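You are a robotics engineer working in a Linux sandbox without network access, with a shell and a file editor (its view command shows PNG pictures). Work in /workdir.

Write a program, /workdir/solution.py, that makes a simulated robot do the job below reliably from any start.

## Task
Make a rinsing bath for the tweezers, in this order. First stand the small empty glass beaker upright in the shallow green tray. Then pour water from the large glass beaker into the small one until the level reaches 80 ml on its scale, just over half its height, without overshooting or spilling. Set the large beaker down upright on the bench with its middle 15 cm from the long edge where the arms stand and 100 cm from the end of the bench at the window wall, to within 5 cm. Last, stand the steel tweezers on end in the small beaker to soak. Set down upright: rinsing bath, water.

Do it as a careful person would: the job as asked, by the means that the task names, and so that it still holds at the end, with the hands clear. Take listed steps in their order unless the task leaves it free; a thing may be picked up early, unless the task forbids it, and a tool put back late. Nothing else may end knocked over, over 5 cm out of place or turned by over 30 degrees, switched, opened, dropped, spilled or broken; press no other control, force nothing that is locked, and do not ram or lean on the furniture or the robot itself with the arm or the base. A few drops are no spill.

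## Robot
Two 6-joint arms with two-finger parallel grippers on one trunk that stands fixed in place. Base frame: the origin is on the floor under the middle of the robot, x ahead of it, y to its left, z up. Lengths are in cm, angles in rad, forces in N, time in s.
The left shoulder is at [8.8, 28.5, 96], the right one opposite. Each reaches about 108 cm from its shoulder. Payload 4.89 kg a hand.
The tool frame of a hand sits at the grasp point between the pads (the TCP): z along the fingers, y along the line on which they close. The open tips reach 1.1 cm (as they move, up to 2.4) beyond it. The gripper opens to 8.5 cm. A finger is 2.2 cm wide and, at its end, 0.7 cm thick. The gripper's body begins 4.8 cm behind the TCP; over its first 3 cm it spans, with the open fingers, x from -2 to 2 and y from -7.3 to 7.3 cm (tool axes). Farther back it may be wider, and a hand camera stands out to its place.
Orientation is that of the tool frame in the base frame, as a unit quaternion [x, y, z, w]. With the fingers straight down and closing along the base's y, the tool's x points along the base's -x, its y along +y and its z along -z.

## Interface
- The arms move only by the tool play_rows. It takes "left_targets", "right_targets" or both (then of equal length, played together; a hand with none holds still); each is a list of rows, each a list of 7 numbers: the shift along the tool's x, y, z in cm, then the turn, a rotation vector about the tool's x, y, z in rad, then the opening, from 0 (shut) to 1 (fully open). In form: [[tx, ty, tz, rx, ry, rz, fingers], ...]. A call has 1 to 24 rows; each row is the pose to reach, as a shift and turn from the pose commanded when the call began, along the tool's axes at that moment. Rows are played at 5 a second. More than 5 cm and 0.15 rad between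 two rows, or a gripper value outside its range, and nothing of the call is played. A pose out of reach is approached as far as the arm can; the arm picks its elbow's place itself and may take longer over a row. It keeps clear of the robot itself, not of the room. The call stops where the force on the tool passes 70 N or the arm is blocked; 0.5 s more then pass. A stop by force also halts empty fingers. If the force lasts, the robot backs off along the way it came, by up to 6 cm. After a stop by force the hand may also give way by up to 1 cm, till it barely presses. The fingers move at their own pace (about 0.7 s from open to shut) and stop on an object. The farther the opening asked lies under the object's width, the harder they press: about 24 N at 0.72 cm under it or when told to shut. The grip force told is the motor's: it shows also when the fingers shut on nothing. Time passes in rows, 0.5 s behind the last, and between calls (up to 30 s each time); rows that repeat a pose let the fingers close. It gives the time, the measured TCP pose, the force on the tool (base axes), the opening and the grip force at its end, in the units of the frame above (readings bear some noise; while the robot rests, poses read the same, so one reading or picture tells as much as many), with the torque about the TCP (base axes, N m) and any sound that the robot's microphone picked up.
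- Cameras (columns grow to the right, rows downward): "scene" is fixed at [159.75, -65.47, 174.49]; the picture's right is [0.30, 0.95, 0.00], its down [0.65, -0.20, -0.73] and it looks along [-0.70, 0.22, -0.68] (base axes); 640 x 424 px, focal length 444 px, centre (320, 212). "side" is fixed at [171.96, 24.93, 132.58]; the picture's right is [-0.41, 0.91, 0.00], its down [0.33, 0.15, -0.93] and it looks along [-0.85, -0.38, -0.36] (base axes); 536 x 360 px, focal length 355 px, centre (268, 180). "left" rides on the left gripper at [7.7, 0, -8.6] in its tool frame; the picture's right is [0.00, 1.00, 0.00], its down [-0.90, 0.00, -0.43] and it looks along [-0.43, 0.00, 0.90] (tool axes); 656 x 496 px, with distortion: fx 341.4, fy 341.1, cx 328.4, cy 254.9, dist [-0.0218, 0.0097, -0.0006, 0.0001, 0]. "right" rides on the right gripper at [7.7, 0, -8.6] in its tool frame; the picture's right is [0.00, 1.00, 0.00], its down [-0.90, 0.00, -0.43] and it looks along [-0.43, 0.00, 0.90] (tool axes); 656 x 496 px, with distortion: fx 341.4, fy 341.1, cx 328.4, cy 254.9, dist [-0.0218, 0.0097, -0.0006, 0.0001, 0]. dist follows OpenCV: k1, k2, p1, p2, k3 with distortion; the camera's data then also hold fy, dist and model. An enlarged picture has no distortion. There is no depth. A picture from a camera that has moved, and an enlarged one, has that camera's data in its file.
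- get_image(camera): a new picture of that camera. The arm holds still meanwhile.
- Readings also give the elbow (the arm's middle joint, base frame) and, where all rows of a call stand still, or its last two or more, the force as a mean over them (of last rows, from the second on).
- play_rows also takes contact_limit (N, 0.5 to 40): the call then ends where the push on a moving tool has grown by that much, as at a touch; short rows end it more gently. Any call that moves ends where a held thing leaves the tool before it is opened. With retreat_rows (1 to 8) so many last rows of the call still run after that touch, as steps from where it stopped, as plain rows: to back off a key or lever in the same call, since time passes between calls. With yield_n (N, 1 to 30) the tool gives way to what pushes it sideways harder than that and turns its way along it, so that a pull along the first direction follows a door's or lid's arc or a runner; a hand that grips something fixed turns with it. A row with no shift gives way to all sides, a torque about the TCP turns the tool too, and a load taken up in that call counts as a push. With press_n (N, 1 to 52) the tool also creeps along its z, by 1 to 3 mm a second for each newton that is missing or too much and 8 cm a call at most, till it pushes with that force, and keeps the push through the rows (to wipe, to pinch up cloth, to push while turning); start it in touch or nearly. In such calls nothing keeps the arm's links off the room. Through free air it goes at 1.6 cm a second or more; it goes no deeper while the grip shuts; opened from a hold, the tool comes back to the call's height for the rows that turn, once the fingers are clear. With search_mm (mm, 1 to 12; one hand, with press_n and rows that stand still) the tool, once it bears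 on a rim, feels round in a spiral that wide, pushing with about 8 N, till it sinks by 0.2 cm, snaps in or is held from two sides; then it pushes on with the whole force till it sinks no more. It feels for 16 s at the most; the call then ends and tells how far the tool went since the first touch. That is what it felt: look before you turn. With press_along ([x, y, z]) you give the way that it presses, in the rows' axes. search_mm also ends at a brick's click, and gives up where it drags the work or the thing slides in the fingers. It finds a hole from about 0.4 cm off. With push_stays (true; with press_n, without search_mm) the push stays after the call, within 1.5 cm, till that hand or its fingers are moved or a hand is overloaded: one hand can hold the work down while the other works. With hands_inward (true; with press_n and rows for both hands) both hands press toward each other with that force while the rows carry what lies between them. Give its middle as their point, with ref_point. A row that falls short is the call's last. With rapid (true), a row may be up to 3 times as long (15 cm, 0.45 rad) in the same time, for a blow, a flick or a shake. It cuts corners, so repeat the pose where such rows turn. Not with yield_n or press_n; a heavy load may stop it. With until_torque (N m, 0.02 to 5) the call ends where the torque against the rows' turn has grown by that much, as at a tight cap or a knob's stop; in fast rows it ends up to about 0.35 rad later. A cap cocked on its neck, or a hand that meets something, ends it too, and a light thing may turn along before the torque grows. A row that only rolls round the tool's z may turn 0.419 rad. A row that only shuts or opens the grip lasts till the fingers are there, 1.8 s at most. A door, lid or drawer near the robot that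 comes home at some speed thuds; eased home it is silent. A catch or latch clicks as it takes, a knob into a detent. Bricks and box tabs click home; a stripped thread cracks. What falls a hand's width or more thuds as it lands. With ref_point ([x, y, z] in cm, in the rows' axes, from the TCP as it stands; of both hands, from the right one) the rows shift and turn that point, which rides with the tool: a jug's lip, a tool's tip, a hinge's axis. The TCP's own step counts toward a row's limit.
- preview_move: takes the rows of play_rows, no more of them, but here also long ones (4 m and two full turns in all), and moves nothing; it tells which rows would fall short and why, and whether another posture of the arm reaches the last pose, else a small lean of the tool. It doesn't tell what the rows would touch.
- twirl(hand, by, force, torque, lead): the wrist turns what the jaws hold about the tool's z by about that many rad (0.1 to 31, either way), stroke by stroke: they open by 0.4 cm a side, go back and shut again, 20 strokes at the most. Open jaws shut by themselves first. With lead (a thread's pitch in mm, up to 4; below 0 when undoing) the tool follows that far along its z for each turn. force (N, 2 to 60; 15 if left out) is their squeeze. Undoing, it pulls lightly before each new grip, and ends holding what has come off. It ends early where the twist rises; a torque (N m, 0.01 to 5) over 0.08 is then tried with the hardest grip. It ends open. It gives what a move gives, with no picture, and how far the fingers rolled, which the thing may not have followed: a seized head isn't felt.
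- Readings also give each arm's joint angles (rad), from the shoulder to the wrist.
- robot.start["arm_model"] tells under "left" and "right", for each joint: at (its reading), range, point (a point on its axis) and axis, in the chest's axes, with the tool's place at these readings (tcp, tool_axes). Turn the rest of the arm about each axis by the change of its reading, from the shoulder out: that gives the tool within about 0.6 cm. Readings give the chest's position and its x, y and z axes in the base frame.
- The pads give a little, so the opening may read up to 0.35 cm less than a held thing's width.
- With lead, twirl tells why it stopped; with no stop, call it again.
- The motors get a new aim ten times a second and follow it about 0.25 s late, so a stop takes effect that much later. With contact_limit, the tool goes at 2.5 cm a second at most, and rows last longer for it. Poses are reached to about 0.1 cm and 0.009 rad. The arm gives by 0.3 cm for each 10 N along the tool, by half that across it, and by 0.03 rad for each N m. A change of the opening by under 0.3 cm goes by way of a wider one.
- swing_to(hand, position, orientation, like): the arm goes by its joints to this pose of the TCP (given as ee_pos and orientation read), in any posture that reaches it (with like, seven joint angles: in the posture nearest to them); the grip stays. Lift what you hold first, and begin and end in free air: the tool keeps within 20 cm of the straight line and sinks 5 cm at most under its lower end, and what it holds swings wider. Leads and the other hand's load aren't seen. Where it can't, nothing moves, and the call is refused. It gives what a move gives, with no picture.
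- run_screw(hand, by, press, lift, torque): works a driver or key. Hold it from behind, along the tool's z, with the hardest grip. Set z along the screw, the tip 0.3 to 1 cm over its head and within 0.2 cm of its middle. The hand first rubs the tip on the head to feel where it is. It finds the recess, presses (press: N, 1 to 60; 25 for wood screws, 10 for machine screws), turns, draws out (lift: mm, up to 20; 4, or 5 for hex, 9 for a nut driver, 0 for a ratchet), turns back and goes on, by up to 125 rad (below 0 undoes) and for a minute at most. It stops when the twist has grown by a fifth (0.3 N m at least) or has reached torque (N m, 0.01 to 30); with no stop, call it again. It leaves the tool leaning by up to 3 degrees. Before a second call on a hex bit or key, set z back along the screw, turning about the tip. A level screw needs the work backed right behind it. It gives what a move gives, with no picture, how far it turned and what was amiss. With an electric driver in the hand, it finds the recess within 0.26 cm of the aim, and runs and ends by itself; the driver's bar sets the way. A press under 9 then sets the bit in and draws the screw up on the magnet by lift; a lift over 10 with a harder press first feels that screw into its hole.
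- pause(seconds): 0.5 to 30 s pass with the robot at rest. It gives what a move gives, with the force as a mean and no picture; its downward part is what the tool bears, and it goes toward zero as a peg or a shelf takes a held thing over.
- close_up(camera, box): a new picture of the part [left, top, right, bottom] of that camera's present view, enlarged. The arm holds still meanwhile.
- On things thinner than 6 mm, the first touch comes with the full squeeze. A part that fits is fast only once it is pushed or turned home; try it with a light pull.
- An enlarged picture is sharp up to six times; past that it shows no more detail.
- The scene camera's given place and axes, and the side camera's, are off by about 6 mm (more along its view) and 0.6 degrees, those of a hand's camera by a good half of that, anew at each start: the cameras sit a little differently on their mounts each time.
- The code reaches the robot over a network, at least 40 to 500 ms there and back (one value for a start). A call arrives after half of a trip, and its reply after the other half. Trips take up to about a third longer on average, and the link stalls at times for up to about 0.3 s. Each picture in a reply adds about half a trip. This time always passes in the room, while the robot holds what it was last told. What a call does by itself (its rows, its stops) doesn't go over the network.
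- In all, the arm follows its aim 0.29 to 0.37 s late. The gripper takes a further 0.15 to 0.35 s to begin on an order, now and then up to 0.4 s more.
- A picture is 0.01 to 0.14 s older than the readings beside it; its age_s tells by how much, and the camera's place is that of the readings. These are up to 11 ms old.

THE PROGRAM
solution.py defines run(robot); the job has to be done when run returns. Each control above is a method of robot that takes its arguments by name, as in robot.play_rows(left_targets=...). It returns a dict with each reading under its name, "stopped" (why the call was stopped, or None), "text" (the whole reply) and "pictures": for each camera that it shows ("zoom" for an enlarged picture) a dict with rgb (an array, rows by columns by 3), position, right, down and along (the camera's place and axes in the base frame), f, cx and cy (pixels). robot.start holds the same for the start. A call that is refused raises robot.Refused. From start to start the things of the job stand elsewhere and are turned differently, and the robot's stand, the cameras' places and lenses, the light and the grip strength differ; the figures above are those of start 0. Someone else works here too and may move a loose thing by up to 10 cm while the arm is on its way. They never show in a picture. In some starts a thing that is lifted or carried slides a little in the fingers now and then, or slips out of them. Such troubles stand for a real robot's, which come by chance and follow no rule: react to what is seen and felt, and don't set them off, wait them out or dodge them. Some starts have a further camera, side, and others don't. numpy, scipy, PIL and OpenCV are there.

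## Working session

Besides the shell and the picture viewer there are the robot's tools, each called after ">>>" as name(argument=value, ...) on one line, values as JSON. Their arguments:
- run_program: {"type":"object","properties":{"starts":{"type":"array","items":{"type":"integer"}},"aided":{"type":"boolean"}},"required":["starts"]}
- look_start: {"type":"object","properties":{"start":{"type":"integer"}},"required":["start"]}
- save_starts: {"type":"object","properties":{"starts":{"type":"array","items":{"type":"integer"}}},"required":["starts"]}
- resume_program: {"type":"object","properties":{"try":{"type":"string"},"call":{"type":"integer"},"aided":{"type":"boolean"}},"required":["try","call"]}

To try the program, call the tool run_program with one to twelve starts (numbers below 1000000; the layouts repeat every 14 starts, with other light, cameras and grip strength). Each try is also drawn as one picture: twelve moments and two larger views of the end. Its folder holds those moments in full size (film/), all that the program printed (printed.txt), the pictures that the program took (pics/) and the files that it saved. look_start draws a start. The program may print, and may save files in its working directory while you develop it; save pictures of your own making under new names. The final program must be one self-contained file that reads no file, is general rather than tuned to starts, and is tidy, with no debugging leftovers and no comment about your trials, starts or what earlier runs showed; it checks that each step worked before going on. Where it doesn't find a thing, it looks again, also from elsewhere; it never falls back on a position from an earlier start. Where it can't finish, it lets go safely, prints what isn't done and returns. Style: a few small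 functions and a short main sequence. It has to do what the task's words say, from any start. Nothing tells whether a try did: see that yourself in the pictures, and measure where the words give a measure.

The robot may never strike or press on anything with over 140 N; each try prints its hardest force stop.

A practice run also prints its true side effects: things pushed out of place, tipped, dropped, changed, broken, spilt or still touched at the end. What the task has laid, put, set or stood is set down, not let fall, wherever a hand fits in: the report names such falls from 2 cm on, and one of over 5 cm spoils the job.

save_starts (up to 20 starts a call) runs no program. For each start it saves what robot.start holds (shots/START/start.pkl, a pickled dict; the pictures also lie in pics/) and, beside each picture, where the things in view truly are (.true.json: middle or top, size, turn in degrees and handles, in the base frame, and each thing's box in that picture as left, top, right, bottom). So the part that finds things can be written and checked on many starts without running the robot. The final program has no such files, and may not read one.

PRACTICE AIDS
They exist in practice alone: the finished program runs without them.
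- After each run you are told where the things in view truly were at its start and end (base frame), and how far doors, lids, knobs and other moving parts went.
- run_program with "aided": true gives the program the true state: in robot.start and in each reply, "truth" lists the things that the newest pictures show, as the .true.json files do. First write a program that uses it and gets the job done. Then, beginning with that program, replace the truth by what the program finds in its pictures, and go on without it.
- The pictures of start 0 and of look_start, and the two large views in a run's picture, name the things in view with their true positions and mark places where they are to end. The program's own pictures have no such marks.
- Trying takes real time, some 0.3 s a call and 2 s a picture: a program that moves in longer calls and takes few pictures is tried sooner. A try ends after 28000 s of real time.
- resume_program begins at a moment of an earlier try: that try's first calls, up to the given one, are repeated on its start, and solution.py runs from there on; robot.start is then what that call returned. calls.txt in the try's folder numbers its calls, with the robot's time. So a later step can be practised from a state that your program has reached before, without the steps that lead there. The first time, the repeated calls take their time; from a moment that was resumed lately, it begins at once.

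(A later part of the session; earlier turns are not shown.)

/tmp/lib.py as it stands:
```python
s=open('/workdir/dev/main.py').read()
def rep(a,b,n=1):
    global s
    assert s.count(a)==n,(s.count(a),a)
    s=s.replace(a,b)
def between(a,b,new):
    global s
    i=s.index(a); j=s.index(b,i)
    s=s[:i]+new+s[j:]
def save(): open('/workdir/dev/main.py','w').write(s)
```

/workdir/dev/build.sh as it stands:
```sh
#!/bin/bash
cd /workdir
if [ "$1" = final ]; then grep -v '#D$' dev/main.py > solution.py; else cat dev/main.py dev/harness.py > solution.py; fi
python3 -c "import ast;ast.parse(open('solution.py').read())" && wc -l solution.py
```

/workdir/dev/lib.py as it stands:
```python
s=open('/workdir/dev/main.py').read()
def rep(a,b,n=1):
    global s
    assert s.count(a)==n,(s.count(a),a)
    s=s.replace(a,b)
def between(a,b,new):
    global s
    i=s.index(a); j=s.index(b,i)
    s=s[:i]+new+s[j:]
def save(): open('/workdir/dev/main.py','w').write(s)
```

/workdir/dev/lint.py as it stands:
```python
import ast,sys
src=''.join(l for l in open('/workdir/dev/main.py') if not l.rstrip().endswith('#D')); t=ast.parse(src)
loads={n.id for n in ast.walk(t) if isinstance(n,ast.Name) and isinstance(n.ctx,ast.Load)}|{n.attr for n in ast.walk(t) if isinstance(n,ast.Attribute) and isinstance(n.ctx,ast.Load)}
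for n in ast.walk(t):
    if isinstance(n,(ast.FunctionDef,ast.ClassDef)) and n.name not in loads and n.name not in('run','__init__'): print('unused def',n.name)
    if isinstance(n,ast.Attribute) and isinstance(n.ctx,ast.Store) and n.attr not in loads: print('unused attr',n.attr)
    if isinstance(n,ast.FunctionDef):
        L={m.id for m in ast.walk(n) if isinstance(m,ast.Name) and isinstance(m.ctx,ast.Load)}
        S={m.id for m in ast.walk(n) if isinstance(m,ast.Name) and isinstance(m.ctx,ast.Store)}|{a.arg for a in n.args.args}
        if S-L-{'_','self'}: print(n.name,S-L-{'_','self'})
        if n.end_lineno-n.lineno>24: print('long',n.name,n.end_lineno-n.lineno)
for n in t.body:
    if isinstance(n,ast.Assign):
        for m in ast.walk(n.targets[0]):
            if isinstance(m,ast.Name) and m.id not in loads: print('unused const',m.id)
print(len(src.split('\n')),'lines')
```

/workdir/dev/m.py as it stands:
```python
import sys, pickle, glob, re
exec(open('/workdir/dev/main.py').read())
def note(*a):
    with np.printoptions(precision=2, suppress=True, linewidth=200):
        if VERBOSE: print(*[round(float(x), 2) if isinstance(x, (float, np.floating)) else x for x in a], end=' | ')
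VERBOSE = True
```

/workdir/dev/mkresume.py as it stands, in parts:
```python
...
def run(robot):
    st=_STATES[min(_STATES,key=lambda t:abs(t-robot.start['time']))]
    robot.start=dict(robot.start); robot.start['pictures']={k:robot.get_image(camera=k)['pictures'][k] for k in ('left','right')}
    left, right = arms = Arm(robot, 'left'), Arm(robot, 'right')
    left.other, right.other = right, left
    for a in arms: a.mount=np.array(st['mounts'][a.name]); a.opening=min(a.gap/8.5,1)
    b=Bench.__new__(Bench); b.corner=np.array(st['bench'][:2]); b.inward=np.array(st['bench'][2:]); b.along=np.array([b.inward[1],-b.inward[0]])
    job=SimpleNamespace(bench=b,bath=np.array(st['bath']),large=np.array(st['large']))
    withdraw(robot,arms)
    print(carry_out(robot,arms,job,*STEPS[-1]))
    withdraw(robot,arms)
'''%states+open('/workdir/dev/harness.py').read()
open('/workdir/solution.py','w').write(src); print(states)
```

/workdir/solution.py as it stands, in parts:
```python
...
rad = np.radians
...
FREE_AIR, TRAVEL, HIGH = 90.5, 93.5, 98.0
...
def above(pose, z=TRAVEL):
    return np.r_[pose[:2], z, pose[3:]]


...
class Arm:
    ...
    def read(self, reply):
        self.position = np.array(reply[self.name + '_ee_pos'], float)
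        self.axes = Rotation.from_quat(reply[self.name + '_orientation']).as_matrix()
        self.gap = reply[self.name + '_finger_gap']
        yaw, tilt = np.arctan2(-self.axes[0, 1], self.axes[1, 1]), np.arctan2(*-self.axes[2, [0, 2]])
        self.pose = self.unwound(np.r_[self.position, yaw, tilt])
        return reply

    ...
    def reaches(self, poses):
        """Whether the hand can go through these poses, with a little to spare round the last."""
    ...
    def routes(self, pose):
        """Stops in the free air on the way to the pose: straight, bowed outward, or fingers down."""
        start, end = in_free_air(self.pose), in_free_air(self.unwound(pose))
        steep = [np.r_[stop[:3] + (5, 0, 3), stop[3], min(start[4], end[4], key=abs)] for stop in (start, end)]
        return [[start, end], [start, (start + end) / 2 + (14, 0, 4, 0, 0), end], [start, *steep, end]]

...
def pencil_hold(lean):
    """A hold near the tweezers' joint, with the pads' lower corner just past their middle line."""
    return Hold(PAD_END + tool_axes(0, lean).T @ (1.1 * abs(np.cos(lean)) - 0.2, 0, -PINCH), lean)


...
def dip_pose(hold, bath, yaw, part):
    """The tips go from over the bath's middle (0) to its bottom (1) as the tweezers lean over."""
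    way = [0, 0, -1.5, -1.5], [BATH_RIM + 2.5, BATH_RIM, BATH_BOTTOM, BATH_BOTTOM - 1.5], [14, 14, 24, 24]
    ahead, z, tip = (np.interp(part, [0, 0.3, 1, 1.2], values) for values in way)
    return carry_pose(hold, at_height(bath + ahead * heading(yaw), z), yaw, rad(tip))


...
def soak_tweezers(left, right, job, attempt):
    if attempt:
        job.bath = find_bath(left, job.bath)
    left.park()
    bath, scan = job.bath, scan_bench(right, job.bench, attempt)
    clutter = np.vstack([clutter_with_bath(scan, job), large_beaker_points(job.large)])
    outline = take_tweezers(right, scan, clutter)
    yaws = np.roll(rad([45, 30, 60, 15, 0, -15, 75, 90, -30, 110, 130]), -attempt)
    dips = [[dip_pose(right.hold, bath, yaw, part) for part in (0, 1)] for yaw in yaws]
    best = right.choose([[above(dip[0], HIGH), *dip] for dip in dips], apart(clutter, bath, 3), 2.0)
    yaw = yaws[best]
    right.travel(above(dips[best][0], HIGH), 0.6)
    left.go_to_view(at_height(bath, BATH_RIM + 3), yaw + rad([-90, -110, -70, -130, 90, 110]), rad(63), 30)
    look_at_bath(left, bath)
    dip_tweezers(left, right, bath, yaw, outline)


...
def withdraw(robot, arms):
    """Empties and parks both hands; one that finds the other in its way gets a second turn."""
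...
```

```bash
cd /workdir; sed -n 170,200p runs/032_start146/calls.txt | cut -c1-330; cat dev/harness.py | head -70
```

```text
170 264.1 s preview_move
171 264.3 s preview_move
172 267.0 s play_rows
173 267.2 s close_up
174 273.4 s play_rows
175 273.6 s close_up
176 276.5 s play_rows
177 279.9 s play_rows
178 281.7 s play_rows
179 283.7 s play_rows
180 287.6 s play_rows
181 287.8 s preview_move
182 288.0 s preview_move
183 292.7 s play_rows
184 292.9 s preview_move
185 293.0 s preview_move
186 297.1 s play_rows
187 297.3 s close_up
188 299.5 s play_rows
189 299.7 s close_up
190 301.9 s play_rows
191 303.8 s play_rows
192 304.0 s preview_move
193 308.1 s play_rows
194 308.3 s preview_move
195 313.4 s play_rows
196 319.1 s play_rows
197 321.1 s play_rows
198 323.9 s play_rows
199 325.1 s play_rows
200 325.4 s preview_move


import pickle as _pickle, traceback as _tb
_LOG = open('debug.txt', 'w', buffering=1)
_S = dict(n=0, t=0.0, last={}, pics=[], arms=[])
def note(*a):
    with np.printoptions(precision=2, suppress=True, linewidth=200):
        print('%3d %6.1f' % (_S['n'], _S['t']), *[round(float(x), 2) if isinstance(x, (float, np.floating)) else x for x in a], file=_LOG)
class _Proxy:
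    def __init__(s, robot):
        s._r = robot; s.start = robot.start; s.Refused = robot.Refused; s._truth(robot.start)
    def _truth(s, r):
        for t in r.get('truth', []) or []:
            k = t['name']
            if k in ('small rinsing beaker', 'water beaker', 'steel tweezers', 'good cell tray', 'bench back strip'):
                if k == 'good cell tray' and 'top' not in t: continue
                v = np.r_[t.get('centre', t.get('top')), t.get('yaw', 0)]
                if k not in _S['last'] or np.abs((v - _S['last'][k])*[1, 1, 1, 0.1]).max() > 0.15:
                    _S['last'][k] = v; note('   T', k[:5], v, *[(a.name[0], round(float(a.position[2]), 1)) for a in _S['arms'] if a.hold])
    def __getattr__(s, name):
        f = getattr(s._r, name)
        def call(**kw):
            r = f(**kw)
            _S['n'] += 1; _S['t'] = r.get('time', _S['t'])
            if r.get('stopped'): note('   stopped', r['stopped'][:90])
            if name == 'preview_move' and 'every row is in reach' not in r['text']: note('   preview', r['text'][:160].replace('\n', ' '))
            for line in r.get('text', '').split('\n'):
                if name == 'play_rows' and any(w in line.lower() for w in ('sound', 'heard', 'short', 'thud', 'slid', 'slip')): note('   text', line[:200])
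            s._truth(r)
            if r.get('pictures') and name in ('get_image', 'close_up'):
                pic = next(iter(r['pictures'].values()))
                _S['pics'].append(dict(n=_S['n'], t=_S['t'], camera=kw['camera'], zoom=name == 'close_up', pic=pic, truth=r.get('truth'),
                    arms={a.name: dict(position=a.position, axes=a.axes, pose=a.pose, gap=a.gap, hold=a.hold and tuple(a.hold), mount=a.mount) for a in _S['arms']}))
            return r
        return call
_init = Arm.__init__
def _init2(self, *a):
    _init(self, *a); _S['arms'].append(self)
Arm.__init__ = _init2
_run = run
def run(robot):
    try:
        _run(_Proxy(robot))
    except Exception:
        note(_tb.format_exc()); print(_tb.format_exc()[-600:])
    note('END')
    _pickle.dump(_S['pics'], open('pics.pkl', 'wb'))
```

```bash
cd /workdir; python3 - <<'E'
exec(open('/workdir/dev/lib.py').read())
rep("for part in (0, 1)] for yaw in yaws]","for part in (0, 0.3, 1)] for yaw in yaws]")
save()
E
python3 dev/mkresume.py 032_start146:180 >/dev/null
python3 - <<'E'
s=open('/workdir/solution.py').read()
a=s.index("    withdraw(robot,arms)\n    print(carry_out")
b=s.index("import pickle as _pickle")
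s=s[:a]+'''    right.opening=0.0; right.hold=pencil_hold(rad(60))
    for shift in [(0,0),(0.3,0),(-0.3,0),(0,0.3),(0,-0.3)]:
      bath=job.bath+shift
      for yaw in rad([45,30,60,15]):
        out=[]
        for parts in ((0,1),(0,0.3,1)):
            dip=[dip_pose(right.hold,bath,yaw,p) for p in parts]
            o=[above(dip[0],HIGH),*dip]
            out.append(right.reaches(right.routes(o[0])[0]+o))
        print(shift,round(np.degrees(yaw)),out)

'''+s[b:]
open('/workdir/solution.py','w').write(s)
E
grep -n "_STATES=" solution.py | cut -c1-500
```

```text
1043:_STATES={287.6: {'mounts': {'left': [0.18058756090542352, 0.015655744603739807, 0.27820713612495823, -0.0016553240711188945, 0.0005056275772283595, -0.0018740720909614414], 'right': [0.2006928944509882, 0.04030718314644437, -0.6232399157469753, -0.0023287205056628747, -0.0035765519395186685, 0.003208943290111637]}, 'bench': [33.0, 70.0, 1.0, 0.0], 'bath': [37.39, -14.39], 'large': [47.8, -30.1]}}
```

>>> resume_program(try="032_start146", call=180)

```text
start 146: the program ran to its end; ended at 296 s after 42 calls; force stops 0; side effects: tweezers is still touched; tweezers leg is still touched; picture: runs/033_start146/film.png
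truly, at the start (base frame, cm): small rinsing beaker middle [35.8, 21.1, 78.5], turned -97.0 degrees; good cell tray top [37.7, -14.5, 75.2], turned 18.0 degrees; water beaker middle [46.1, 13.2, 79.7], turned 90.0 degrees; bench back strip top [46.0, -65.0, 75.0], turned 90.0 degrees; steel tweezers middle [38.3, -51.9, 75.4], turned 29.0 degrees; sliding cell contact middle [71.2, 15.3, 78.5], slid to 0.0 (shut 0.0, open 1.5); blue sponge bowl middle [60.2, 27.0, 78.4], turned 90.0 degrees; good cell tray middle [37.7, -14.5, 76.3], turned 18.0 degrees; load test key middle [75.2, 14.0, 77.8], slid to -0.0 (shut 0.0, open 0.3); iron plug middle [75.5, -29.5, 79.6], turned 90.0 degrees; cell tester middle [73.2, 10.7, 77.1], turned 90.0 degrees; lithium cell middle [73.0, 23.2, 76.3], turned 180.0 degrees; lithium cell middle [73.0, 25.8, 76.3], turned 180.0 degrees; power strip switch middle [75.5, -10.0, 78.5], turned to 12.0 degrees (shut -12.0, open 12.0); lithium cell middle [73.0, 28.4, 76.3], turned 180.0 degrees; sponge middle [47.0, 32.0, 76.6]
truly, at the end (base frame, cm): small rinsing beaker middle [37.5, -14.3, 78.9], turned -98.0 degrees; good cell tray top [37.7, -14.5, 75.2], turned 18.0 degrees; water beaker middle [48.0, -29.8, 79.7], turned -118.0 degrees; bench back strip top [46.0, -65.0, 75.0], turned 90.0 degrees; steel tweezers middle [43.2, -52.3, 95.7], turned 32.0 degrees; tweezers leg middle [44.4, -51.8, 95.7], turned to 4.8 degrees (shut 0.0, open 5.0); mint pen cup middle [64.5, -55.5, 79.6], turned 90.0 degrees; aluminium heat sink middle [64.5, -44.5, 76.4], turned 102.0 degrees; bench rag middle [45.7, 51.3, 75.3], its own corners [[52.6, 43.8, 75.3], [53.0, 57.8, 75.3], [39.1, 58.5, 75.5], [38.7, 44.6, 75.3]], 100% lying open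; sponge middle [47.0, 32.0, 76.6]; blue sponge bowl middle [60.2, 27.0, 78.4], turned 90.0 degrees; glue gun middle [70.7, -71.7, 76.3], turned 82.0 degrees; glue gun trigger middle [70.6, -71.2, 76.3], turned to -0.0 degrees (shut 0.0, open 20.0); iron plug middle [75.5, -29.5, 79.6], turned 90.0 degrees; brown scrap bowl middle [79.0, -41.5, 76.4], turned 90.0 degrees; lithium cell middle [73.0, 38.8, 76.3], turned -180.0 degrees
truly, parts that move: sliding cell contact slides from 0 (shut) to 15 (open) mm: 0 at the start, 0 to 0 on the way, 0 at the end; load test key slides from 0 (shut) to 3 (open) mm: -0 at the start, -0 to -0 on the way, -0 at the end; power strip switch turns from -12 (shut) to 12 (open) degrees: 12 at the start, 12 to 12 on the way, 12 at the end; tweezers leg turns from 0 (shut) to 5 (open) degrees: -0 at the start, -0 to 4.8 on the way, 4.8 at the end; glue gun trigger turns from 0 (shut) to 20 (open) degrees: -0 at the start, -0 to -0 on the way, -0 at the end
(0, 0) 45 [True, False]
(0, 0) 30 [True, True]
(0, 0) 60 [True, True]
(0, 0) 15 [True, True]
(0.3, 0) 45 [True, False]
(0.3, 0) 30 [True, True]
(0.3, 0) 60 [True, True]
(0.3, 0) 15 [True, True]
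(-0.3, 0) 45 [False, False]
(-0.3, 0) 30 [True, True]
(-0.3, 0) 60 [True, True]
(-0.3, 0) 15 [True, True]
(0, 0.3) 45 [True, False]
(0, 0.3) 30 [True, True]
(0, 0.3) 60 [True, True]
(0, 0.3) 15 [True, True]
(0, -0.3) 45 [False, False]
(0, -0.3) 30 [True, True]
(0, -0.3) 60 [True, True]
(0, -0.3) 15 [True, True]
```

```bash
cd /workdir; cp dev/main.py dev/main_034.py; python3 dev/lint.py; dev/build.sh final; cp solution.py dev/final_034.py; grep -n "note(\|#D\|open(\|pickle\|truth" solution.py; python3 -m pyflakes solution.py 2>&1 | head
```

```text
long calibrate 26
stand_small_beaker {'right'}
1016 lines
1015 solution.py
python3.13: No module named pyflakes
```

>>> run_program(starts=[154,155,156,157,158,159,160,161,162,163], aided=false)

```text
start 154: the program ran to its end; ended at 267 s after 209 calls; force stops 0; side effects: none; picture: runs/034_start154/film.png
truly, at the start (base frame, cm): small rinsing beaker middle [72.1, 36.2, 78.5], turned -121.0 degrees; good cell tray top [75.4, 1.9, 75.2], turned -168.0 degrees; water beaker middle [87.8, 20.9, 79.7], turned -86.0 degrees; bench back strip top [76.0, -50.0, 75.0], turned 90.0 degrees; steel tweezers middle [65.0, -39.6, 75.4], turned 77.0 degrees; tweezers leg middle [65.7, -38.5, 75.4], turned to -0.0 degrees (shut 0.0, open 5.0); sponge middle [77.0, 47.0, 76.6]; good cell tray middle [75.4, 1.9, 76.3], turned -168.0 degrees; blue sponge bowl middle [90.2, 42.0, 78.4], turned 90.0 degrees
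truly, at the end (base frame, cm): small rinsing beaker middle [75.5, 2.0, 78.9], turned -121.0 degrees; good cell tray top [75.4, 1.9, 75.2], turned -168.0 degrees; water beaker middle [78.3, -14.7, 79.7], turned -153.0 degrees; bench back strip top [76.0, -50.0, 75.0], turned 90.0 degrees; steel tweezers middle [75.8, 2.9, 80.7], turned 43.0 degrees; sponge middle [77.0, 47.0, 76.6]
truly, parts that move: tweezers leg turns from 0 (shut) to 5 (open) degrees: -0 at the start, -0 to 4.8 on the way, -0 at the end; glue gun trigger turns from 0 (shut) to 20 (open) degrees: -0 at the start, -0 to -0 on the way, -0 at the end; sliding cell contact slides from 0 (shut) to 15 (open) mm: 0 at the start, 0 to 0 on the way, 0 at the end; load test key slides from 0 (shut) to 3 (open) mm: -0 at the start, -0 to -0 on the way, -0 at the end; power strip switch turns from -12 (shut) to 12 (open) degrees: 12 at the start, 12 to 12 on the way, 12 at the end
The level stands at 80 ml.
The rinsing bath is made.

start 155: the program ran to its end; ended at 294 s after 196 calls; force stops 0; side effects: none; picture: runs/034_start155/film.png
truly, at the start (base frame, cm): small rinsing beaker middle [54.3, 14.3, 78.5], turned -70.0 degrees; good cell tray top [53.1, -8.6, 75.2], turned -14.0 degrees; water beaker middle [39.0, 6.0, 79.7], turned 114.0 degrees; bench back strip top [41.0, -60.0, 75.0], turned 90.0 degrees; steel tweezers middle [52.1, -43.4, 75.4], turned 96.0 degrees; blue sponge bowl middle [55.2, 32.0, 78.4], turned 90.0 degrees; sliding cell contact middle [66.2, 20.3, 78.5], slid to 0.0 (shut 0.0, open 1.5); load test key middle [70.2, 19.0, 77.8], slid to -0.0 (shut 0.0, open 0.3); cell tester middle [68.2, 15.7, 77.1], turned 90.0 degrees; lithium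 cell middle [68.0, 28.2, 76.3], turned 180.0 degrees; sponge middle [42.0, 37.0, 76.6]; lithium cell middle [68.0, 30.8, 76.3], turned 180.0 degrees; lithium cell middle [68.0, 33.4, 76.3], turned 180.0 degrees; lithium cell middle [68.0, 36.0, 76.3], turned -180.0 degrees; untested cell tray middle [68.0, 36.0, 76.1], turned 90.0 degrees; lithium cell middle [68.0, 38.6, 76.3], turned -180.0 degrees
truly, at the end (base frame, cm): small rinsing beaker middle [53.0, -8.6, 78.9], turned -75.0 degrees; good cell tray top [53.1, -8.6, 75.2], turned -14.0 degrees; water beaker middle [42.9, -24.8, 79.7], turned -83.0 degrees; bench back strip top [41.0, -60.0, 75.0], turned 90.0 degrees; steel tweezers middle [53.8, -8.1, 80.8], turned 28.0 degrees; mint pen cup middle [59.5, -50.5, 79.6], turned 90.0 degrees; blue sponge bowl middle [55.2, 32.0, 78.4], turned 90.0 degrees; sponge middle [42.0, 37.0, 76.6]; glue gun middle [65.7, -66.7, 76.3], turned 82.0 degrees; glue gun trigger middle [65.6, -66.2, 76.3], turned to -0.0 degrees (shut 0.0, open 20.0); lithium cell middle [68.0, 43.8, 76.3], turned -180.0 degrees; lithium cell middle [68.0, 41.2, 76.3], turned 180.0 degrees; lithium cell middle [68.0, 38.6, 76.3], turned -180.0 degrees; bench rag middle [40.7, 56.3, 75.3], its own corners [[47.6, 48.8, 75.3], [48.0, 62.8, 75.3], [34.1, 63.5, 75.5], [33.7, 49.6, 75.3]], 100% lying open; lithium cell middle [68.0, 36.0, 76.3], turned -180.0 degrees; untested cell tray middle [68.0, 36.0, 76.1], turned 90.0 degrees
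truly, parts that move: sliding cell contact slides from 0 (shut) to 15 (open) mm: 0 at the start, 0 to 0 on the way, 0 at the end; load test key slides from 0 (shut) to 3 (open) mm: -0 at the start, -0 to -0 on the way, -0 at the end; tweezers leg turns from 0 (shut) to 5 (open) degrees: -0 at the start, -0 to 4.8 on the way, -0 at the end; glue gun trigger turns from 0 (shut) to 20 (open) degrees: -0 at the start, -0 to -0 on the way, -0 at the end; power strip switch turns from -12 (shut) to 12 (open) degrees: 12 at the start, 12 to 12 on the way, 12 at the end
The level stands at 79 ml.
The rinsing bath is made.

start 156: the program ran to its end; ended at 302 s after 189 calls; force stops 0; side effects: none; picture: runs/034_start156/film.png
truly, at the start (base frame, cm): small rinsing beaker middle [37.8, 19.7, 78.5], turned 115.0 degrees; good cell tray top [40.9, -12.2, 75.2], turned 87.0 degrees; water beaker middle [47.2, 7.6, 79.7], turned 166.0 degrees; bench back strip top [46.0, -60.0, 75.0], turned 90.0 degrees; blue sponge bowl middle [60.2, 32.0, 78.4], turned 90.0 degrees; lithium cell middle [73.0, 33.4, 76.3], turned 180.0 degrees; lithium cell middle [73.0, 30.8, 76.3], turned 180.0 degrees; lithium cell middle [73.0, 36.0, 76.3], turned -180.0 degrees; sliding cell contact middle [71.2, 20.3, 78.5], slid to 0.0 (shut 0.0, open 1.5); lithium cell middle [73.0, 28.2, 76.3], turned 180.0 degrees; lithium cell middle [73.0, 38.6, 76.3], turned -180.0 degrees; untested cell tray middle [73.0, 36.0, 76.1], turned 90.0 degrees; lithium cell middle [73.0, 41.2, 76.3], turned 180.0 degrees; lithium cell middle [73.0, 43.8, 76.3], turned -180.0 degrees; load test key middle [75.2, 19.0, 77.8], slid to -0.0 (shut 0.0, open 0.3); good cell tray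 middle [40.9, -12.2, 76.3], turned 87.0 degrees
truly, at the end (base frame, cm): small rinsing beaker middle [40.8, -12.2, 78.9], turned 116.0 degrees; good cell tray top [40.9, -12.2, 75.2], turned 87.0 degrees; water beaker middle [47.7, -24.3, 79.7], turned -88.0 degrees; bench back strip top [46.0, -60.0, 75.0], turned 90.0 degrees; steel tweezers middle [41.2, -11.2, 80.8], turned 42.0 degrees; sponge middle [47.0, 37.0, 76.6]; mint pen cup middle [64.5, -50.5, 79.6], turned 90.0 degrees; blue sponge bowl middle [60.2, 32.0, 78.4], turned 90.0 degrees; bench rag middle [45.7, 56.3, 75.3], its own corners [[52.6, 48.8, 75.3], [53.0, 62.8, 75.3], [39.1, 63.5, 75.5], [38.7, 49.6, 75.3]], 100% lying open; glue gun middle [70.7, -66.7, 76.3], turned 82.0 degrees; glue gun trigger middle [70.6, -66.2, 76.3], turned to -0.0 degrees (shut 0.0, open 20.0); lithium cell middle [73.0, 43.8, 76.3], turned -180.0 degrees; lithium cell middle [73.0, 41.2, 76.3], turned 180.0 degrees; lithium cell middle [73.0, 38.6, 76.3], turned -180.0 degrees; lithium cell middle [73.0, 36.0, 76.3], turned -180.0 degrees; untested cell tray middle [73.0, 36.0, 76.1], turned 90.0 degrees
truly, parts that move: sliding cell contact slides from 0 (shut) to 15 (open) mm: 0 at the start, 0 to 0 on the way, 0 at the end; load test key slides from 0 (shut) to 3 (open) mm: -0 at the start, -0 to -0 on the way, -0 at the end; power strip switch turns from -12 (shut) to 12 (open) degrees: 12 at the start, 12 to 12 on the way, 12 at the end; tweezers leg turns from 0 (shut) to 5 (open) degrees: -0 at the start, -0 to 4.8 on the way, -0 at the end; glue gun trigger turns from 0 (shut) to 20 (open) degrees: -0 at the start, -0 to -0 on the way, -0 at the end
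The level stands at 78 ml.
The rinsing bath is made.

start 157: the program ran to its end; ended at 309 s after 189 calls; force stops 0; side effects: none; picture: runs/034_start157/film.png
truly, at the start (base frame, cm): small rinsing beaker middle [47.4, 20.8, 78.5], turned -84.0 degrees; good cell tray top [59.0, -10.9, 75.2], turned -27.0 degrees; water beaker middle [58.4, 16.9, 79.7], turned -162.0 degrees; bench back strip top [51.0, -60.0, 75.0], turned 90.0 degrees; steel tweezers middle [46.2, -53.4, 75.4], turned 25.0 degrees; blue sponge bowl middle [65.2, 32.0, 78.4], turned 90.0 degrees; sponge middle [52.0, 37.0, 76.6]; sliding cell contact middle [76.2, 20.3, 78.5], slid to 0.0 (shut 0.0, open 1.5); good cell tray middle [59.0, -10.9, 76.3], turned -27.0 degrees; cell tester middle [78.2, 15.7, 77.1], turned 90.0 degrees; load test key middle [80.2, 19.0, 77.8], slid to -0.0 (shut 0.0, open 0.3); lithium cell middle [78.0, 28.2, 76.3], turned 180.0 degrees; lithium cell middle [78.0, 30.8, 76.3], turned 180.0 degrees; aluminium heat sink middle [69.5, -39.5, 76.4], turned 102.0 degrees; lithium cell middle [78.0, 33.4, 76.3], turned 180.0 degrees; iron plug middle [80.5, -24.5, 79.6], turned 90.0 degrees
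truly, at the end (base frame, cm): small rinsing beaker middle [58.9, -10.8, 78.9], turned -84.0 degrees; good cell tray top [59.0, -10.9, 75.2], turned -27.0 degrees; water beaker middle [53.0, -24.8, 79.7], turned -93.0 degrees; bench back strip top [51.0, -60.0, 75.0], turned 90.0 degrees; steel tweezers middle [59.6, -10.2, 80.8], turned 36.0 degrees; sponge middle [52.0, 37.0, 76.6]; bench rag middle [50.7, 56.3, 75.3], its own corners [[57.6, 48.8, 75.3], [58.0, 62.8, 75.3], [44.1, 63.5, 75.5], [43.7, 49.6, 75.3]], 100% lying open; blue sponge bowl middle [65.2, 32.0, 78.4], turned 90.0 degrees; mint pen cup middle [69.5, -50.5, 79.6], turned 90.0 degrees; glue gun middle [75.7, -66.7, 76.3], turned 82.0 degrees; glue gun trigger middle [75.6, -66.2, 76.3], turned to -0.0 degrees (shut 0.0, open 20.0); lithium cell middle [78.0, 43.8, 76.3], turned -180.0 degrees; lithium cell middle [78.0, 41.2, 76.3], turned 180.0 degrees; lithium cell middle [78.0, 38.6, 76.3], turned -180.0 degrees; lithium cell middle [78.0, 36.0, 76.3], turned -180.0 degrees; aluminium heat sink middle [69.5, -39.5, 76.4], turned 102.0 degrees
truly, parts that move: sliding cell contact slides from 0 (shut) to 15 (open) mm: 0 at the start, 0 to 0 on the way, 0 at the end; load test key slides from 0 (shut) to 3 (open) mm: -0 at the start, -0 to -0 on the way, -0 at the end; tweezers leg turns from 0 (shut) to 5 (open) degrees: -0 at the start, -0 to 4.8 on the way, -0 at the end; glue gun trigger turns from 0 (shut) to 20 (open) degrees: -0 at the start, -0 to -0 on the way, -0 at the end; power strip switch turns from -12 (shut) to 12 (open) degrees: 12 at the start, 12 to 12 on the way, 12 at the end
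The level stands at 80 ml.
The rinsing bath is made.

start 158: the program ran to its end; ended at 386 s after 238 calls; force stops 0; side effects: none; picture: runs/034_start158/film.png
truly, at the start (base frame, cm): small rinsing beaker middle [50.0, 15.2, 78.5], turned 177.0 degrees; good cell tray top [40.8, -6.1, 75.2], turned 108.0 degrees; water beaker middle [42.1, 6.1, 79.7], turned 7.0 degrees; bench back strip top [46.0, -60.0, 75.0], turned 90.0 degrees; steel tweezers middle [46.6, -51.6, 75.4], turned 27.0 degrees; aluminium heat sink middle [64.5, -39.5, 76.4], turned 102.0 degrees; blue sponge bowl middle [60.2, 32.0, 78.4], turned 90.0 degrees; iron plug middle [75.5, -24.5, 79.6], turned 90.0 degrees; mint pen cup middle [64.5, -50.5, 79.6], turned 90.0 degrees; sliding cell contact middle [71.2, 20.3, 78.5], slid to 0.0 (shut 0.0, open 1.5); sponge middle [47.0, 37.0, 76.6]; brown scrap bowl middle [79.0, -36.5, 76.4], turned 90.0 degrees; load test key middle [75.2, 19.0, 77.8], slid to -0.0 (shut 0.0, open 0.3); tweezers leg middle [47.9, -51.5, 75.4], turned to -0.0 degrees (shut 0.0, open 5.0); cell tester middle [73.2, 15.8, 77.1], turned 90.0 degrees; lithium cell middle [73.0, 28.2, 76.3], turned -180.0 degrees
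truly, at the end (base frame, cm): small rinsing beaker middle [40.7, -6.0, 78.9], turned 177.0 degrees; good cell tray top [40.8, -6.1, 75.2], turned 108.0 degrees; water beaker middle [48.0, -25.2, 79.7], turned -103.0 degrees; bench back strip top [46.0, -60.0, 75.0], turned 90.0 degrees; steel tweezers middle [40.9, -5.0, 81.2], turned 63.0 degrees; sponge middle [47.0, 37.0, 76.6]; mint pen cup middle [64.5, -50.5, 79.6], turned 90.0 degrees; blue sponge bowl middle [60.2, 32.0, 78.4], turned 90.0 degrees; bench rag middle [45.6, 56.3, 75.3], its own corners [[52.6, 48.8, 75.3], [52.9, 62.8, 75.3], [39.1, 63.6, 75.5], [38.7, 49.6, 75.3]], 100% lying open; glue gun middle [70.8, -66.6, 76.3], turned 82.0 degrees; glue gun trigger middle [70.6, -66.2, 76.3], turned to -0.0 degrees (shut 0.0, open 20.0); lithium cell middle [73.0, 43.8, 76.3], turned -180.0 degrees; lithium cell middle [73.0, 41.2, 76.3], turned -180.0 degrees; lithium cell middle [73.0, 38.6, 76.3], turned -180.0 degrees; lithium cell middle [73.0, 36.0, 76.3], turned -180.0 degrees; untested cell tray middle [73.0, 36.0, 76.1], turned 90.0 degrees
truly, parts that move: sliding cell contact slides from 0 (shut) to 15 (open) mm: 0 at the start, 0 to 0 on the way, 0 at the end; load test key slides from 0 (shut) to 3 (open) mm: -0 at the start, -0 to -0 on the way, -0 at the end; tweezers leg turns from 0 (shut) to 5 (open) degrees: -0 at the start, -0 to 4.8 on the way, 0 at the end; power strip switch turns from -12 (shut) to 12 (open) degrees: 12 at the start, 12 to 12 on the way, 12 at the end; glue gun trigger turns from 0 (shut) to 20 (open) degrees: -0 at the start, -0 to -0 on the way, -0 at the end
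The level stands at 79 ml.
Trying to stand the tweezers in the bath: the load has slipped out of the right hand.
The rinsing bath is made.

start 159: the program ran to its end; ended at 283 s after 195 calls; force stops 0; side effects: none; picture: runs/034_start159/film.png
truly, at the start (base frame, cm): small rinsing beaker middle [42.1, 18.3, 78.5], turned -105.0 degrees; good cell tray top [50.4, -7.5, 75.2], turned -62.0 degrees; water beaker middle [52.7, 12.1, 79.7], turned 2.0 degrees; bench back strip top [51.0, -65.0, 75.0], turned 90.0 degrees; steel tweezers middle [45.4, -61.4, 75.4], turned -77.0 degrees; blue sponge bowl middle [65.2, 27.0, 78.4], turned 90.0 degrees; sliding cell contact middle [76.2, 15.3, 78.5], slid to 0.0 (shut 0.0, open 1.5); sponge middle [52.0, 32.0, 76.6]; good cell tray middle [50.4, -7.5, 76.3], turned -62.0 degrees; cell tester middle [78.2, 10.7, 77.1], turned 90.0 degrees; load test key middle [80.2, 14.0, 77.8], slid to -0.0 (shut 0.0, open 0.3); lithium cell middle [78.0, 23.2, 76.3], turned 180.0 degrees; aluminium heat sink middle [69.5, -44.5, 76.4], turned 102.0 degrees; mint pen cup middle [69.5, -55.5, 79.6], turned 90.0 degrees; lithium cell middle [78.0, 25.8, 76.3], turned 180.0 degrees; lithium cell middle [78.0, 28.4, 76.3], turned 180.0 degrees
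truly, at the end (base frame, cm): small rinsing beaker middle [50.4, -7.3, 78.9], turned -106.0 degrees; good cell tray top [50.4, -7.5, 75.2], turned -62.0 degrees; water beaker middle [53.0, -29.6, 79.7], turned -118.0 degrees; bench back strip top [51.0, -65.0, 75.0], turned 90.0 degrees; steel tweezers middle [50.9, -6.5, 80.8], turned 36.0 degrees; bench rag middle [50.7, 51.3, 75.3], its own corners [[57.6, 43.8, 75.3], [58.0, 57.8, 75.3], [44.1, 58.5, 75.5], [43.7, 44.6, 75.3]], 100% lying open; sponge middle [52.0, 32.0, 76.6]; mint pen cup middle [69.5, -55.5, 79.6], turned 90.0 degrees; blue sponge bowl middle [65.2, 27.0, 78.4], turned 90.0 degrees; glue gun middle [75.7, -71.7, 76.3], turned 82.0 degrees; aluminium heat sink middle [69.5, -44.5, 76.4], turned 102.0 degrees; glue gun trigger middle [75.6, -71.2, 76.3], turned to -0.0 degrees (shut 0.0, open 20.0); lithium cell middle [78.0, 38.8, 76.3], turned -180.0 degrees; lithium cell middle [78.0, 36.2, 76.3], turned 180.0 degrees; lithium cell middle [78.0, 33.6, 76.3], turned -180.0 degrees; lithium cell middle [78.0, 31.0, 76.3], turned -180.0 degrees
truly, parts that move: sliding cell contact slides from 0 (shut) to 15 (open) mm: 0 at the start, 0 to 0 on the way, 0 at the end; load test key slides from 0 (shut) to 3 (open) mm: -0 at the start, -0 to -0 on the way, -0 at the end; tweezers leg turns from 0 (shut) to 5 (open) degrees: -0 at the start, -0 to 4.8 on the way, -0 at the end; glue gun trigger turns from 0 (shut) to 20 (open) degrees: -0 at the start, -0 to -0 on the way, -0 at the end; power strip switch turns from -12 (shut) to 12 (open) degrees: 12 at the start, 12 to 12 on the way, 12 at the end
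The level stands at 79 ml.
The rinsing bath is made.

start 160: the program ran to its end; ended at 322 s after 227 calls; force stops 0; side effects: none; picture: runs/034_start160/film.png
truly, at the start (base frame, cm): small rinsing beaker middle [35.8, 21.2, 78.5], turned -97.0 degrees; good cell tray top [37.7, -14.5, 75.2], turned 18.0 degrees; water beaker middle [46.1, 13.2, 79.7], turned 90.0 degrees; bench back strip top [46.0, -65.0, 75.0], turned 90.0 degrees; steel tweezers middle [38.3, -51.9, 75.4], turned 29.0 degrees; iron plug middle [75.5, -29.5, 79.6], turned 90.0 degrees; blue sponge bowl middle [60.2, 27.0, 78.4], turned 90.0 degrees; aluminium heat sink middle [64.5, -44.5, 76.4], turned 102.0 degrees; sponge middle [47.0, 32.0, 76.6]; mint pen cup middle [64.5, -55.5, 79.6], turned 90.0 degrees; sliding cell contact middle [71.2, 15.3, 78.5], slid to 0.0 (shut 0.0, open 1.5); good cell tray middle [37.7, -14.5, 76.3], turned 18.0 degrees; power strip switch middle [75.5, -10.0, 78.5], turned to 12.0 degrees (shut -12.0, open 12.0); lithium cell middle [73.0, 23.2, 76.3], turned -180.0 degrees; tweezers leg middle [39.6, -51.8, 75.4], turned to -0.0 degrees (shut 0.0, open 5.0); lithium cell middle [73.0, 25.8, 76.3], turned -180.0 degrees
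truly, at the end (base frame, cm): small rinsing beaker middle [37.6, -14.4, 78.9], turned -97.0 degrees; good cell tray top [37.7, -14.5, 75.2], turned 18.0 degrees; water beaker middle [47.8, -30.1, 79.7], turned -108.0 degrees; bench back strip top [46.0, -65.0, 75.0], turned 90.0 degrees; steel tweezers middle [38.3, -13.9, 80.8], turned 22.0 degrees; mint pen cup middle [64.5, -55.5, 79.6], turned 90.0 degrees; sponge middle [47.0, 32.0, 76.6]; blue sponge bowl middle [60.2, 27.0, 78.4], turned 90.0 degrees; glue gun middle [70.8, -71.6, 76.3], turned 82.0 degrees; glue gun trigger middle [70.6, -71.2, 76.3], turned to -0.0 degrees (shut 0.0, open 20.0); aluminium heat sink middle [64.5, -44.5, 76.4], turned 102.0 degrees; lithium cell middle [73.0, 31.0, 76.3], turned -180.0 degrees; untested cell tray middle [73.0, 31.0, 76.1], turned 90.0 degrees; lithium cell middle [73.0, 28.4, 76.3], turned -180.0 degrees; lithium cell middle [73.0, 25.8, 76.3], turned -180.0 degrees
truly, parts that move: sliding cell contact slides from 0 (shut) to 15 (open) mm: 0 at the start, 0 to 0 on the way, 0 at the end; power strip switch turns from -12 (shut) to 12 (open) degrees: 12 at the start, 12 to 12 on the way, 12 at the end; tweezers leg turns from 0 (shut) to 5 (open) degrees: -0 at the start, -0 to 4.8 on the way, -0 at the end; glue gun trigger turns from 0 (shut) to 20 (open) degrees: -0 at the start, -0 to -0 on the way, -0 at the end; load test key slides from 0 (shut) to 3 (open) mm: -0 at the start, -0 to -0 on the way, -0 at the end
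The level stands at 82 ml.
Trying to stand the tweezers in the bath: the fingers missed the tweezers.
The rinsing bath is made.

start 161: the program ran to its end; ended at 287 s after 186 calls; force stops 0; side effects: none; picture: runs/034_start161/film.png
truly, at the start (base frame, cm): small rinsing beaker middle [35.0, 21.5, 78.5], turned 55.0 degrees; good cell tray top [51.3, -5.8, 75.2], turned 133.0 degrees; water beaker middle [53.4, 13.9, 79.7], turned 70.0 degrees; bench back strip top [41.0, -60.0, 75.0], turned 90.0 degrees; steel tweezers middle [43.2, -48.4, 75.4], turned 72.0 degrees; blue sponge bowl middle [55.2, 32.0, 78.4], turned 90.0 degrees; sliding cell contact middle [66.2, 20.3, 78.5], slid to 0.0 (shut 0.0, open 1.5); sponge middle [42.0, 37.0, 76.6]; load test key middle [70.2, 19.0, 77.8], slid to -0.0 (shut 0.0, open 0.3); lithium cell middle [68.0, 28.2, 76.3], turned 180.0 degrees; iron plug middle [70.5, -24.5, 79.6], turned 90.0 degrees; lithium cell middle [68.0, 30.8, 76.3], turned 180.0 degrees; cell tester middle [68.2, 15.7, 77.1], turned 90.0 degrees; lithium cell middle [68.0, 33.4, 76.3], turned 180.0 degrees; lithium cell middle [68.0, 36.0, 76.3], turned -180.0 degrees; untested cell tray middle [68.0, 36.0, 76.1], turned 90.0 degrees
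truly, at the end (base frame, cm): small rinsing beaker middle [51.2, -5.9, 78.9], turned 55.0 degrees; good cell tray top [51.3, -5.8, 75.2], turned 133.0 degrees; water beaker middle [42.8, -24.5, 79.7], turned -72.0 degrees; bench back strip top [41.0, -60.0, 75.0], turned 90.0 degrees; steel tweezers middle [51.7, -4.9, 80.8], turned 43.0 degrees; mint pen cup middle [59.5, -50.5, 79.6], turned 90.0 degrees; blue sponge bowl middle [55.2, 32.0, 78.4], turned 90.0 degrees; sponge middle [42.0, 37.0, 76.6]; glue gun middle [65.7, -66.7, 76.3], turned 82.0 degrees; glue gun trigger middle [65.6, -66.2, 76.3], turned to -0.0 degrees (shut 0.0, open 20.0); lithium cell middle [68.0, 43.8, 76.3], turned -180.0 degrees; lithium cell middle [68.0, 41.2, 76.3], turned 180.0 degrees; lithium cell middle [68.0, 38.6, 76.3], turned -180.0 degrees; bench rag middle [40.7, 56.3, 75.3], its own corners [[47.6, 48.8, 75.3], [48.0, 62.8, 75.3], [34.1, 63.5, 75.5], [33.7, 49.6, 75.3]], 100% lying open; lithium cell middle [68.0, 36.0, 76.3], turned -180.0 degrees; untested cell tray middle [68.0, 36.0, 76.1], turned 90.0 degrees
truly, parts that move: sliding cell contact slides from 0 (shut) to 15 (open) mm: 0 at the start, 0 to 0 on the way, 0 at the end; load test key slides from 0 (shut) to 3 (open) mm: -0 at the start, -0 to -0 on the way, -0 at the end; tweezers leg turns from 0 (shut) to 5 (open) degrees: -0 at the start, -0 to 4.8 on the way, -0 at the end; glue gun trigger turns from 0 (shut) to 20 (open) degrees: -0 at the start, -0 to -0 on the way, -0 at the end; power strip switch turns from -12 (shut) to 12 (open) degrees: 12 at the start, 12 to 12 on the way, 12 at the end
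The level stands at 80 ml.
The rinsing bath is made.

start 162: the program ran to its end; ended at 382 s after 231 calls; force stops 0; side effects: none; picture: runs/034_start162/film.png
truly, at the start (base frame, cm): small rinsing beaker middle [39.7, 25.3, 78.5], turned 29.0 degrees; good cell tray top [41.6, -1.4, 75.2], turned -57.0 degrees; water beaker middle [54.8, 17.8, 79.7], turned 74.0 degrees; bench back strip top [46.0, -60.0, 75.0], turned 90.0 degrees; steel tweezers middle [39.7, -43.6, 75.4], turned -61.0 degrees; iron plug middle [75.5, -24.5, 79.6], turned 90.0 degrees; blue sponge bowl middle [60.2, 32.0, 78.4], turned 90.0 degrees; power strip switch middle [75.5, -5.0, 78.5], turned to 12.0 degrees (shut -12.0, open 12.0); sponge middle [47.0, 37.0, 76.6]; sliding cell contact middle [71.2, 20.3, 78.5], slid to 0.0 (shut 0.0, open 1.5); load test key middle [75.2, 19.0, 77.8], slid to -0.0 (shut 0.0, open 0.3); lithium cell middle [73.0, 28.2, 76.3], turned 180.0 degrees; aluminium heat sink middle [64.5, -39.5, 76.4], turned 102.0 degrees; cell tester middle [73.2, 15.7, 77.1], turned 90.0 degrees; lithium cell middle [73.0, 30.8, 76.3], turned 180.0 degrees; lithium cell middle [73.0, 33.4, 76.3], turned 180.0 degrees
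truly, at the end (base frame, cm): small rinsing beaker middle [41.3, -1.3, 78.9], turned 29.0 degrees; good cell tray top [41.6, -1.4, 75.2], turned -57.0 degrees; water beaker middle [48.1, -25.1, 79.7], turned -105.0 degrees; bench back strip top [46.0, -60.0, 75.0], turned 90.0 degrees; steel tweezers middle [41.9, -0.5, 81.2], turned 60.0 degrees; sponge middle [47.0, 37.0, 76.6]; mint pen cup middle [64.5, -50.5, 79.6], turned 90.0 degrees; blue sponge bowl middle [60.2, 32.0, 78.4], turned 90.0 degrees; bench rag middle [45.7, 56.3, 75.3], its own corners [[52.6, 48.8, 75.3], [53.0, 62.8, 75.3], [39.1, 63.5, 75.5], [38.7, 49.6, 75.3]], 100% lying open; glue gun middle [70.7, -66.7, 76.3], turned 82.0 degrees; glue gun trigger middle [70.6, -66.2, 76.3], turned to -0.0 degrees (shut 0.0, open 20.0); lithium cell middle [73.0, 43.8, 76.3], turned -180.0 degrees; lithium cell middle [73.0, 41.2, 76.3], turned 180.0 degrees; lithium cell middle [73.0, 38.6, 76.3], turned -180.0 degrees; lithium cell middle [73.0, 36.0, 76.3], turned -180.0 degrees; untested cell tray middle [73.0, 36.0, 76.1], turned 90.0 degrees
truly, parts that move: power strip switch turns from -12 (shut) to 12 (open) degrees: 12 at the start, 12 to 12 on the way, 12 at the end; sliding cell contact slides from 0 (shut) to 15 (open) mm: 0 at the start, 0 to 0 on the way, 0 at the end; load test key slides from 0 (shut) to 3 (open) mm: -0 at the start, -0 to -0 on the way, -0 at the end; tweezers leg turns from 0 (shut) to 5 (open) degrees: -0 at the start, -0 to 4.8 on the way, 0 at the end; glue gun trigger turns from 0 (shut) to 20 (open) degrees: -0 at the start, -0 to -0 on the way, -0 at the end
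The level stands at 80 ml.
Trying to stand the tweezers in the bath: the load has slipped out of the right hand.
The rinsing bath is made.

start 163: the program ran to its end; ended at 273 s after 186 calls; force stops 0; side effects: none; picture: runs/034_start163/film.png
truly, at the start (base frame, cm): small rinsing beaker middle [49.1, 18.7, 78.5], turned 147.0 degrees; good cell tray top [32.8, -7.0, 75.2], turned 122.0 degrees; water beaker middle [44.4, 9.0, 79.7], turned 179.0 degrees; bench back strip top [41.0, -55.0, 75.0], turned 90.0 degrees; steel tweezers middle [34.6, -25.6, 75.4], turned -83.0 degrees; sliding cell contact middle [66.2, 25.3, 78.5], slid to 0.0 (shut 0.0, open 1.5); blue sponge bowl middle [55.2, 37.0, 78.4], turned 90.0 degrees; iron plug middle [70.5, -19.5, 79.6], turned 90.0 degrees; load test key middle [70.2, 24.0, 77.8], slid to -0.0 (shut 0.0, open 0.3); cell tester middle [68.2, 20.7, 77.1], turned 90.0 degrees; lithium cell middle [68.0, 33.2, 76.3], turned 180.0 degrees; sponge middle [42.0, 42.0, 76.6]; lithium cell middle [68.0, 35.8, 76.3], turned 180.0 degrees; aluminium heat sink middle [59.5, -34.5, 76.4], turned 102.0 degrees; power strip switch middle [70.5, 0.0, 78.5], turned to 12.0 degrees (shut -12.0, open 12.0); lithium cell middle [68.0, 38.4, 76.3], turned 180.0 degrees
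truly, at the end (base frame, cm): small rinsing beaker middle [32.9, -6.9, 78.9], turned 151.0 degrees; good cell tray top [32.8, -7.0, 75.2], turned 122.0 degrees; water beaker middle [43.0, -19.9, 79.7], turned -99.0 degrees; bench back strip top [41.0, -55.0, 75.0], turned 90.0 degrees; steel tweezers middle [33.3, -6.1, 80.8], turned 40.0 degrees; blue sponge bowl middle [55.2, 37.0, 78.4], turned 90.0 degrees; sponge middle [42.0, 42.0, 76.6]; glue gun middle [65.7, -61.7, 76.3], turned 82.0 degrees; mint pen cup middle [59.5, -45.5, 79.6], turned 90.0 degrees; glue gun trigger middle [65.6, -61.2, 76.3], turned to -0.0 degrees (shut 0.0, open 20.0); lithium cell middle [68.0, 46.2, 76.3], turned 180.0 degrees; lithium cell middle [68.0, 43.6, 76.3], turned -180.0 degrees; lithium cell middle [68.0, 48.8, 76.3], turned -180.0 degrees; lithium cell middle [68.0, 41.0, 76.3], turned -180.0 degrees; lithium cell middle [68.0, 38.4, 76.3], turned 180.0 degrees; untested cell tray middle [68.0, 41.0, 76.1], turned 90.0 degrees
truly, parts that move: sliding cell contact slides from 0 (shut) to 15 (open) mm: 0 at the start, 0 to 0 on the way, 0 at the end; load test key slides from 0 (shut) to 3 (open) mm: -0 at the start, -0 to -0 on the way, -0 at the end; power strip switch turns from -12 (shut) to 12 (open) degrees: 12 at the start, 12 to 12 on the way, 12 at the end; tweezers leg turns from 0 (shut) to 5 (open) degrees: -0 at the start, -0 to 4.8 on the way, -0 at the end; glue gun trigger turns from 0 (shut) to 20 (open) degrees: -0 at the start, -0 to -0 on the way, -0 at the end
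The level stands at 78 ml.
The rinsing bath is made.
```

```bash
cd /workdir; cmp solution.py dev/final_034.py && echo same; ls runs/034_start160 runs/034_start160/film; ls runs/034_start160/pics | tail -50 | tr '\n' ' '; cat dev/sidecheck.py; cat dev/unwrap.py | head -50; cat dev/mont.py
```

```text
same
runs/034_start160:
calls.txt
film
film.png
pics
printed.txt
solution.py

runs/034_start160/film:
00_0s.png
01_17s.png
02_36s.png
03_58s.png
04_76s.png
05_96s.png
06_127s.png
07_156s.png
08_187s.png
09_225s.png
10_274s.png
11_322s.png
132_left.json 132_left.png 134_left.json 134_left.png 135_zoom.json 135_zoom.png 140_zoom.json 140_zoom.png 142_zoom.json 142_zoom.png 143_left.json 143_left.png 144_zoom.json 144_zoom.png 149_zoom.json 149_zoom.png 151_zoom.json 151_zoom.png 166_left.json 166_left.png 170_left.json 170_left.png 174_zoom.json 174_zoom.png 180_right.json 180_right.png 185_right.json 185_right.png 189_zoom.json 189_zoom.png 192_zoom.json 192_zoom.png 209_left.json 209_left.png 213_zoom.json 213_zoom.png 220_right.json 220_right.png 224_right.json 224_right.png 228_zoom.json 228_zoom.png 231_zoom.json 231_zoom.png 244_zoom.json 244_zoom.png 246_zoom.json 246_zoom.png 253_zoom.json 253_zoom.png _carry = carry_out
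def carry_out(robot, arms, job, words, step):
    done = _carry(robot, arms, job, words, step)
    if done and step is set_large_beaker_down:
        left, right = arms
        try:
            left.park()
            scan = scan_bench(right, job.bench, 0)
            clutter = np.vstack([clutter_with_bath(scan, job), job.clutter, large_beaker_points(job.large)])
            for yaws in ([0, -15, 15, -30], [60, 75, 45, 90]):
                poses = [view_pose(at_height(job.bath, BATH_BOTTOM + 3.85), rad(y), rad(83), d) for y in yaws for d in (24, 20)]
                with suppress(Setback):
                    pose = poses[right.choose([[p] for p in poses], clutter)]
                    balls = hand_balls(pose, 8.5)
                    if clearance(balls, clutter) < 1: continue
                    right.travel(above(pose, 100)); right.go(pose, 0.5)
                    right.look(cylinder(job.bath, 3.3, TRAY_FLOOR + 1, BATH_RIM + 0.5)); note('side', np.degrees(pose[3]))
                    right.go(above(pose, 100), 0.5)
            right.park()
        except Setback as e:
            note('side failed', e)
    return done
exec(open('/workdir/dev/m.py').read())
VERBOSE=False
ims=[]
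R=float(sys.argv[1])
for d in sys.argv[2:]:
    P=pickle.load(open(f'/workdir/runs/{d}/pics.pkl','rb')); L=[l.split() for l in open(f'/workdir/runs/{d}/debug.txt')]
    log=open(f'/workdir/runs/{d}/debug.txt').read()
    ls=[l for l in L if len(l)>2 and l[2]=='level'][-1]
    p=[p for p in P if p['n']==int(ls[0])][0]; a=p['arms']['right']; v=View(p['pic'],a['mount'])
    m=[x for x in re.findall(r'(\d+) +[\d.]+ measure small beaker \[(.*?)\]',log) if int(x[0])<p['n']][-1]; bath=np.array(m[1].split(),float)
    xy,val=search(lambda q: v.match(circle(q,SMALL.radius,BATH_RIM,60),3.0).mean(-1),bath,(0.9,0.05))
    ang=np.arctan2(*(v.eye[:2]-xy)[::-1])+rad(np.linspace(-85,85,400)); z=BATH_RIM+np.linspace(0.5,-7.5,800)
    pts=at_height(xy+R*heading(ang)[None],z[:,None])
    im=v.colours(pts)[0][...,::-1].astype('u1').copy()
    for k in range(8): cv2.line(im,(0,50+100*k),(14,50+100*k),(0,255,255),1); cv2.putText(im,str(k),(16,55+100*k),0,0.5,(0,255,255),1)
    for ml in (25,50,75,100,125): y=int(50+100*(6.5-ml/21.7)); cv2.line(im,(380,y),(400,y),(0,0,255),1)
    print(d,ls,xy-bath,val,v.eye-at_height(xy,BATH_RIM))
    ims.append(im)
cv2.imwrite('/workdir/v/a.png',np.hstack(ims))
#!/usr/bin/env python3
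import sys, cv2, numpy as np
out, cols, w = sys.argv[1], int(sys.argv[2]), int(sys.argv[3])
ims = []
for f in sys.argv[4:]:
    im = cv2.imread(f)
    h = int(w*0.756)
    s = min(w/im.shape[1], h/im.shape[0])
    im = cv2.resize(im, None, fx=s, fy=s, interpolation=cv2.INTER_AREA)[:h, :w]
    c = np.zeros((h, w, 3), np.uint8); c[:im.shape[0], :im.shape[1]] = im
    cv2.putText(c, f.split('/')[-1][:-4], (3, 12), 0, 0.4, (0, 255, 255), 1)
    ims.append(c)
while len(ims) % cols: ims.append(np.zeros_like(ims[0]))
cv2.imwrite(out, np.vstack([np.hstack(ims[i:i+cols]) for i in range(0, len(ims), cols)]))
```

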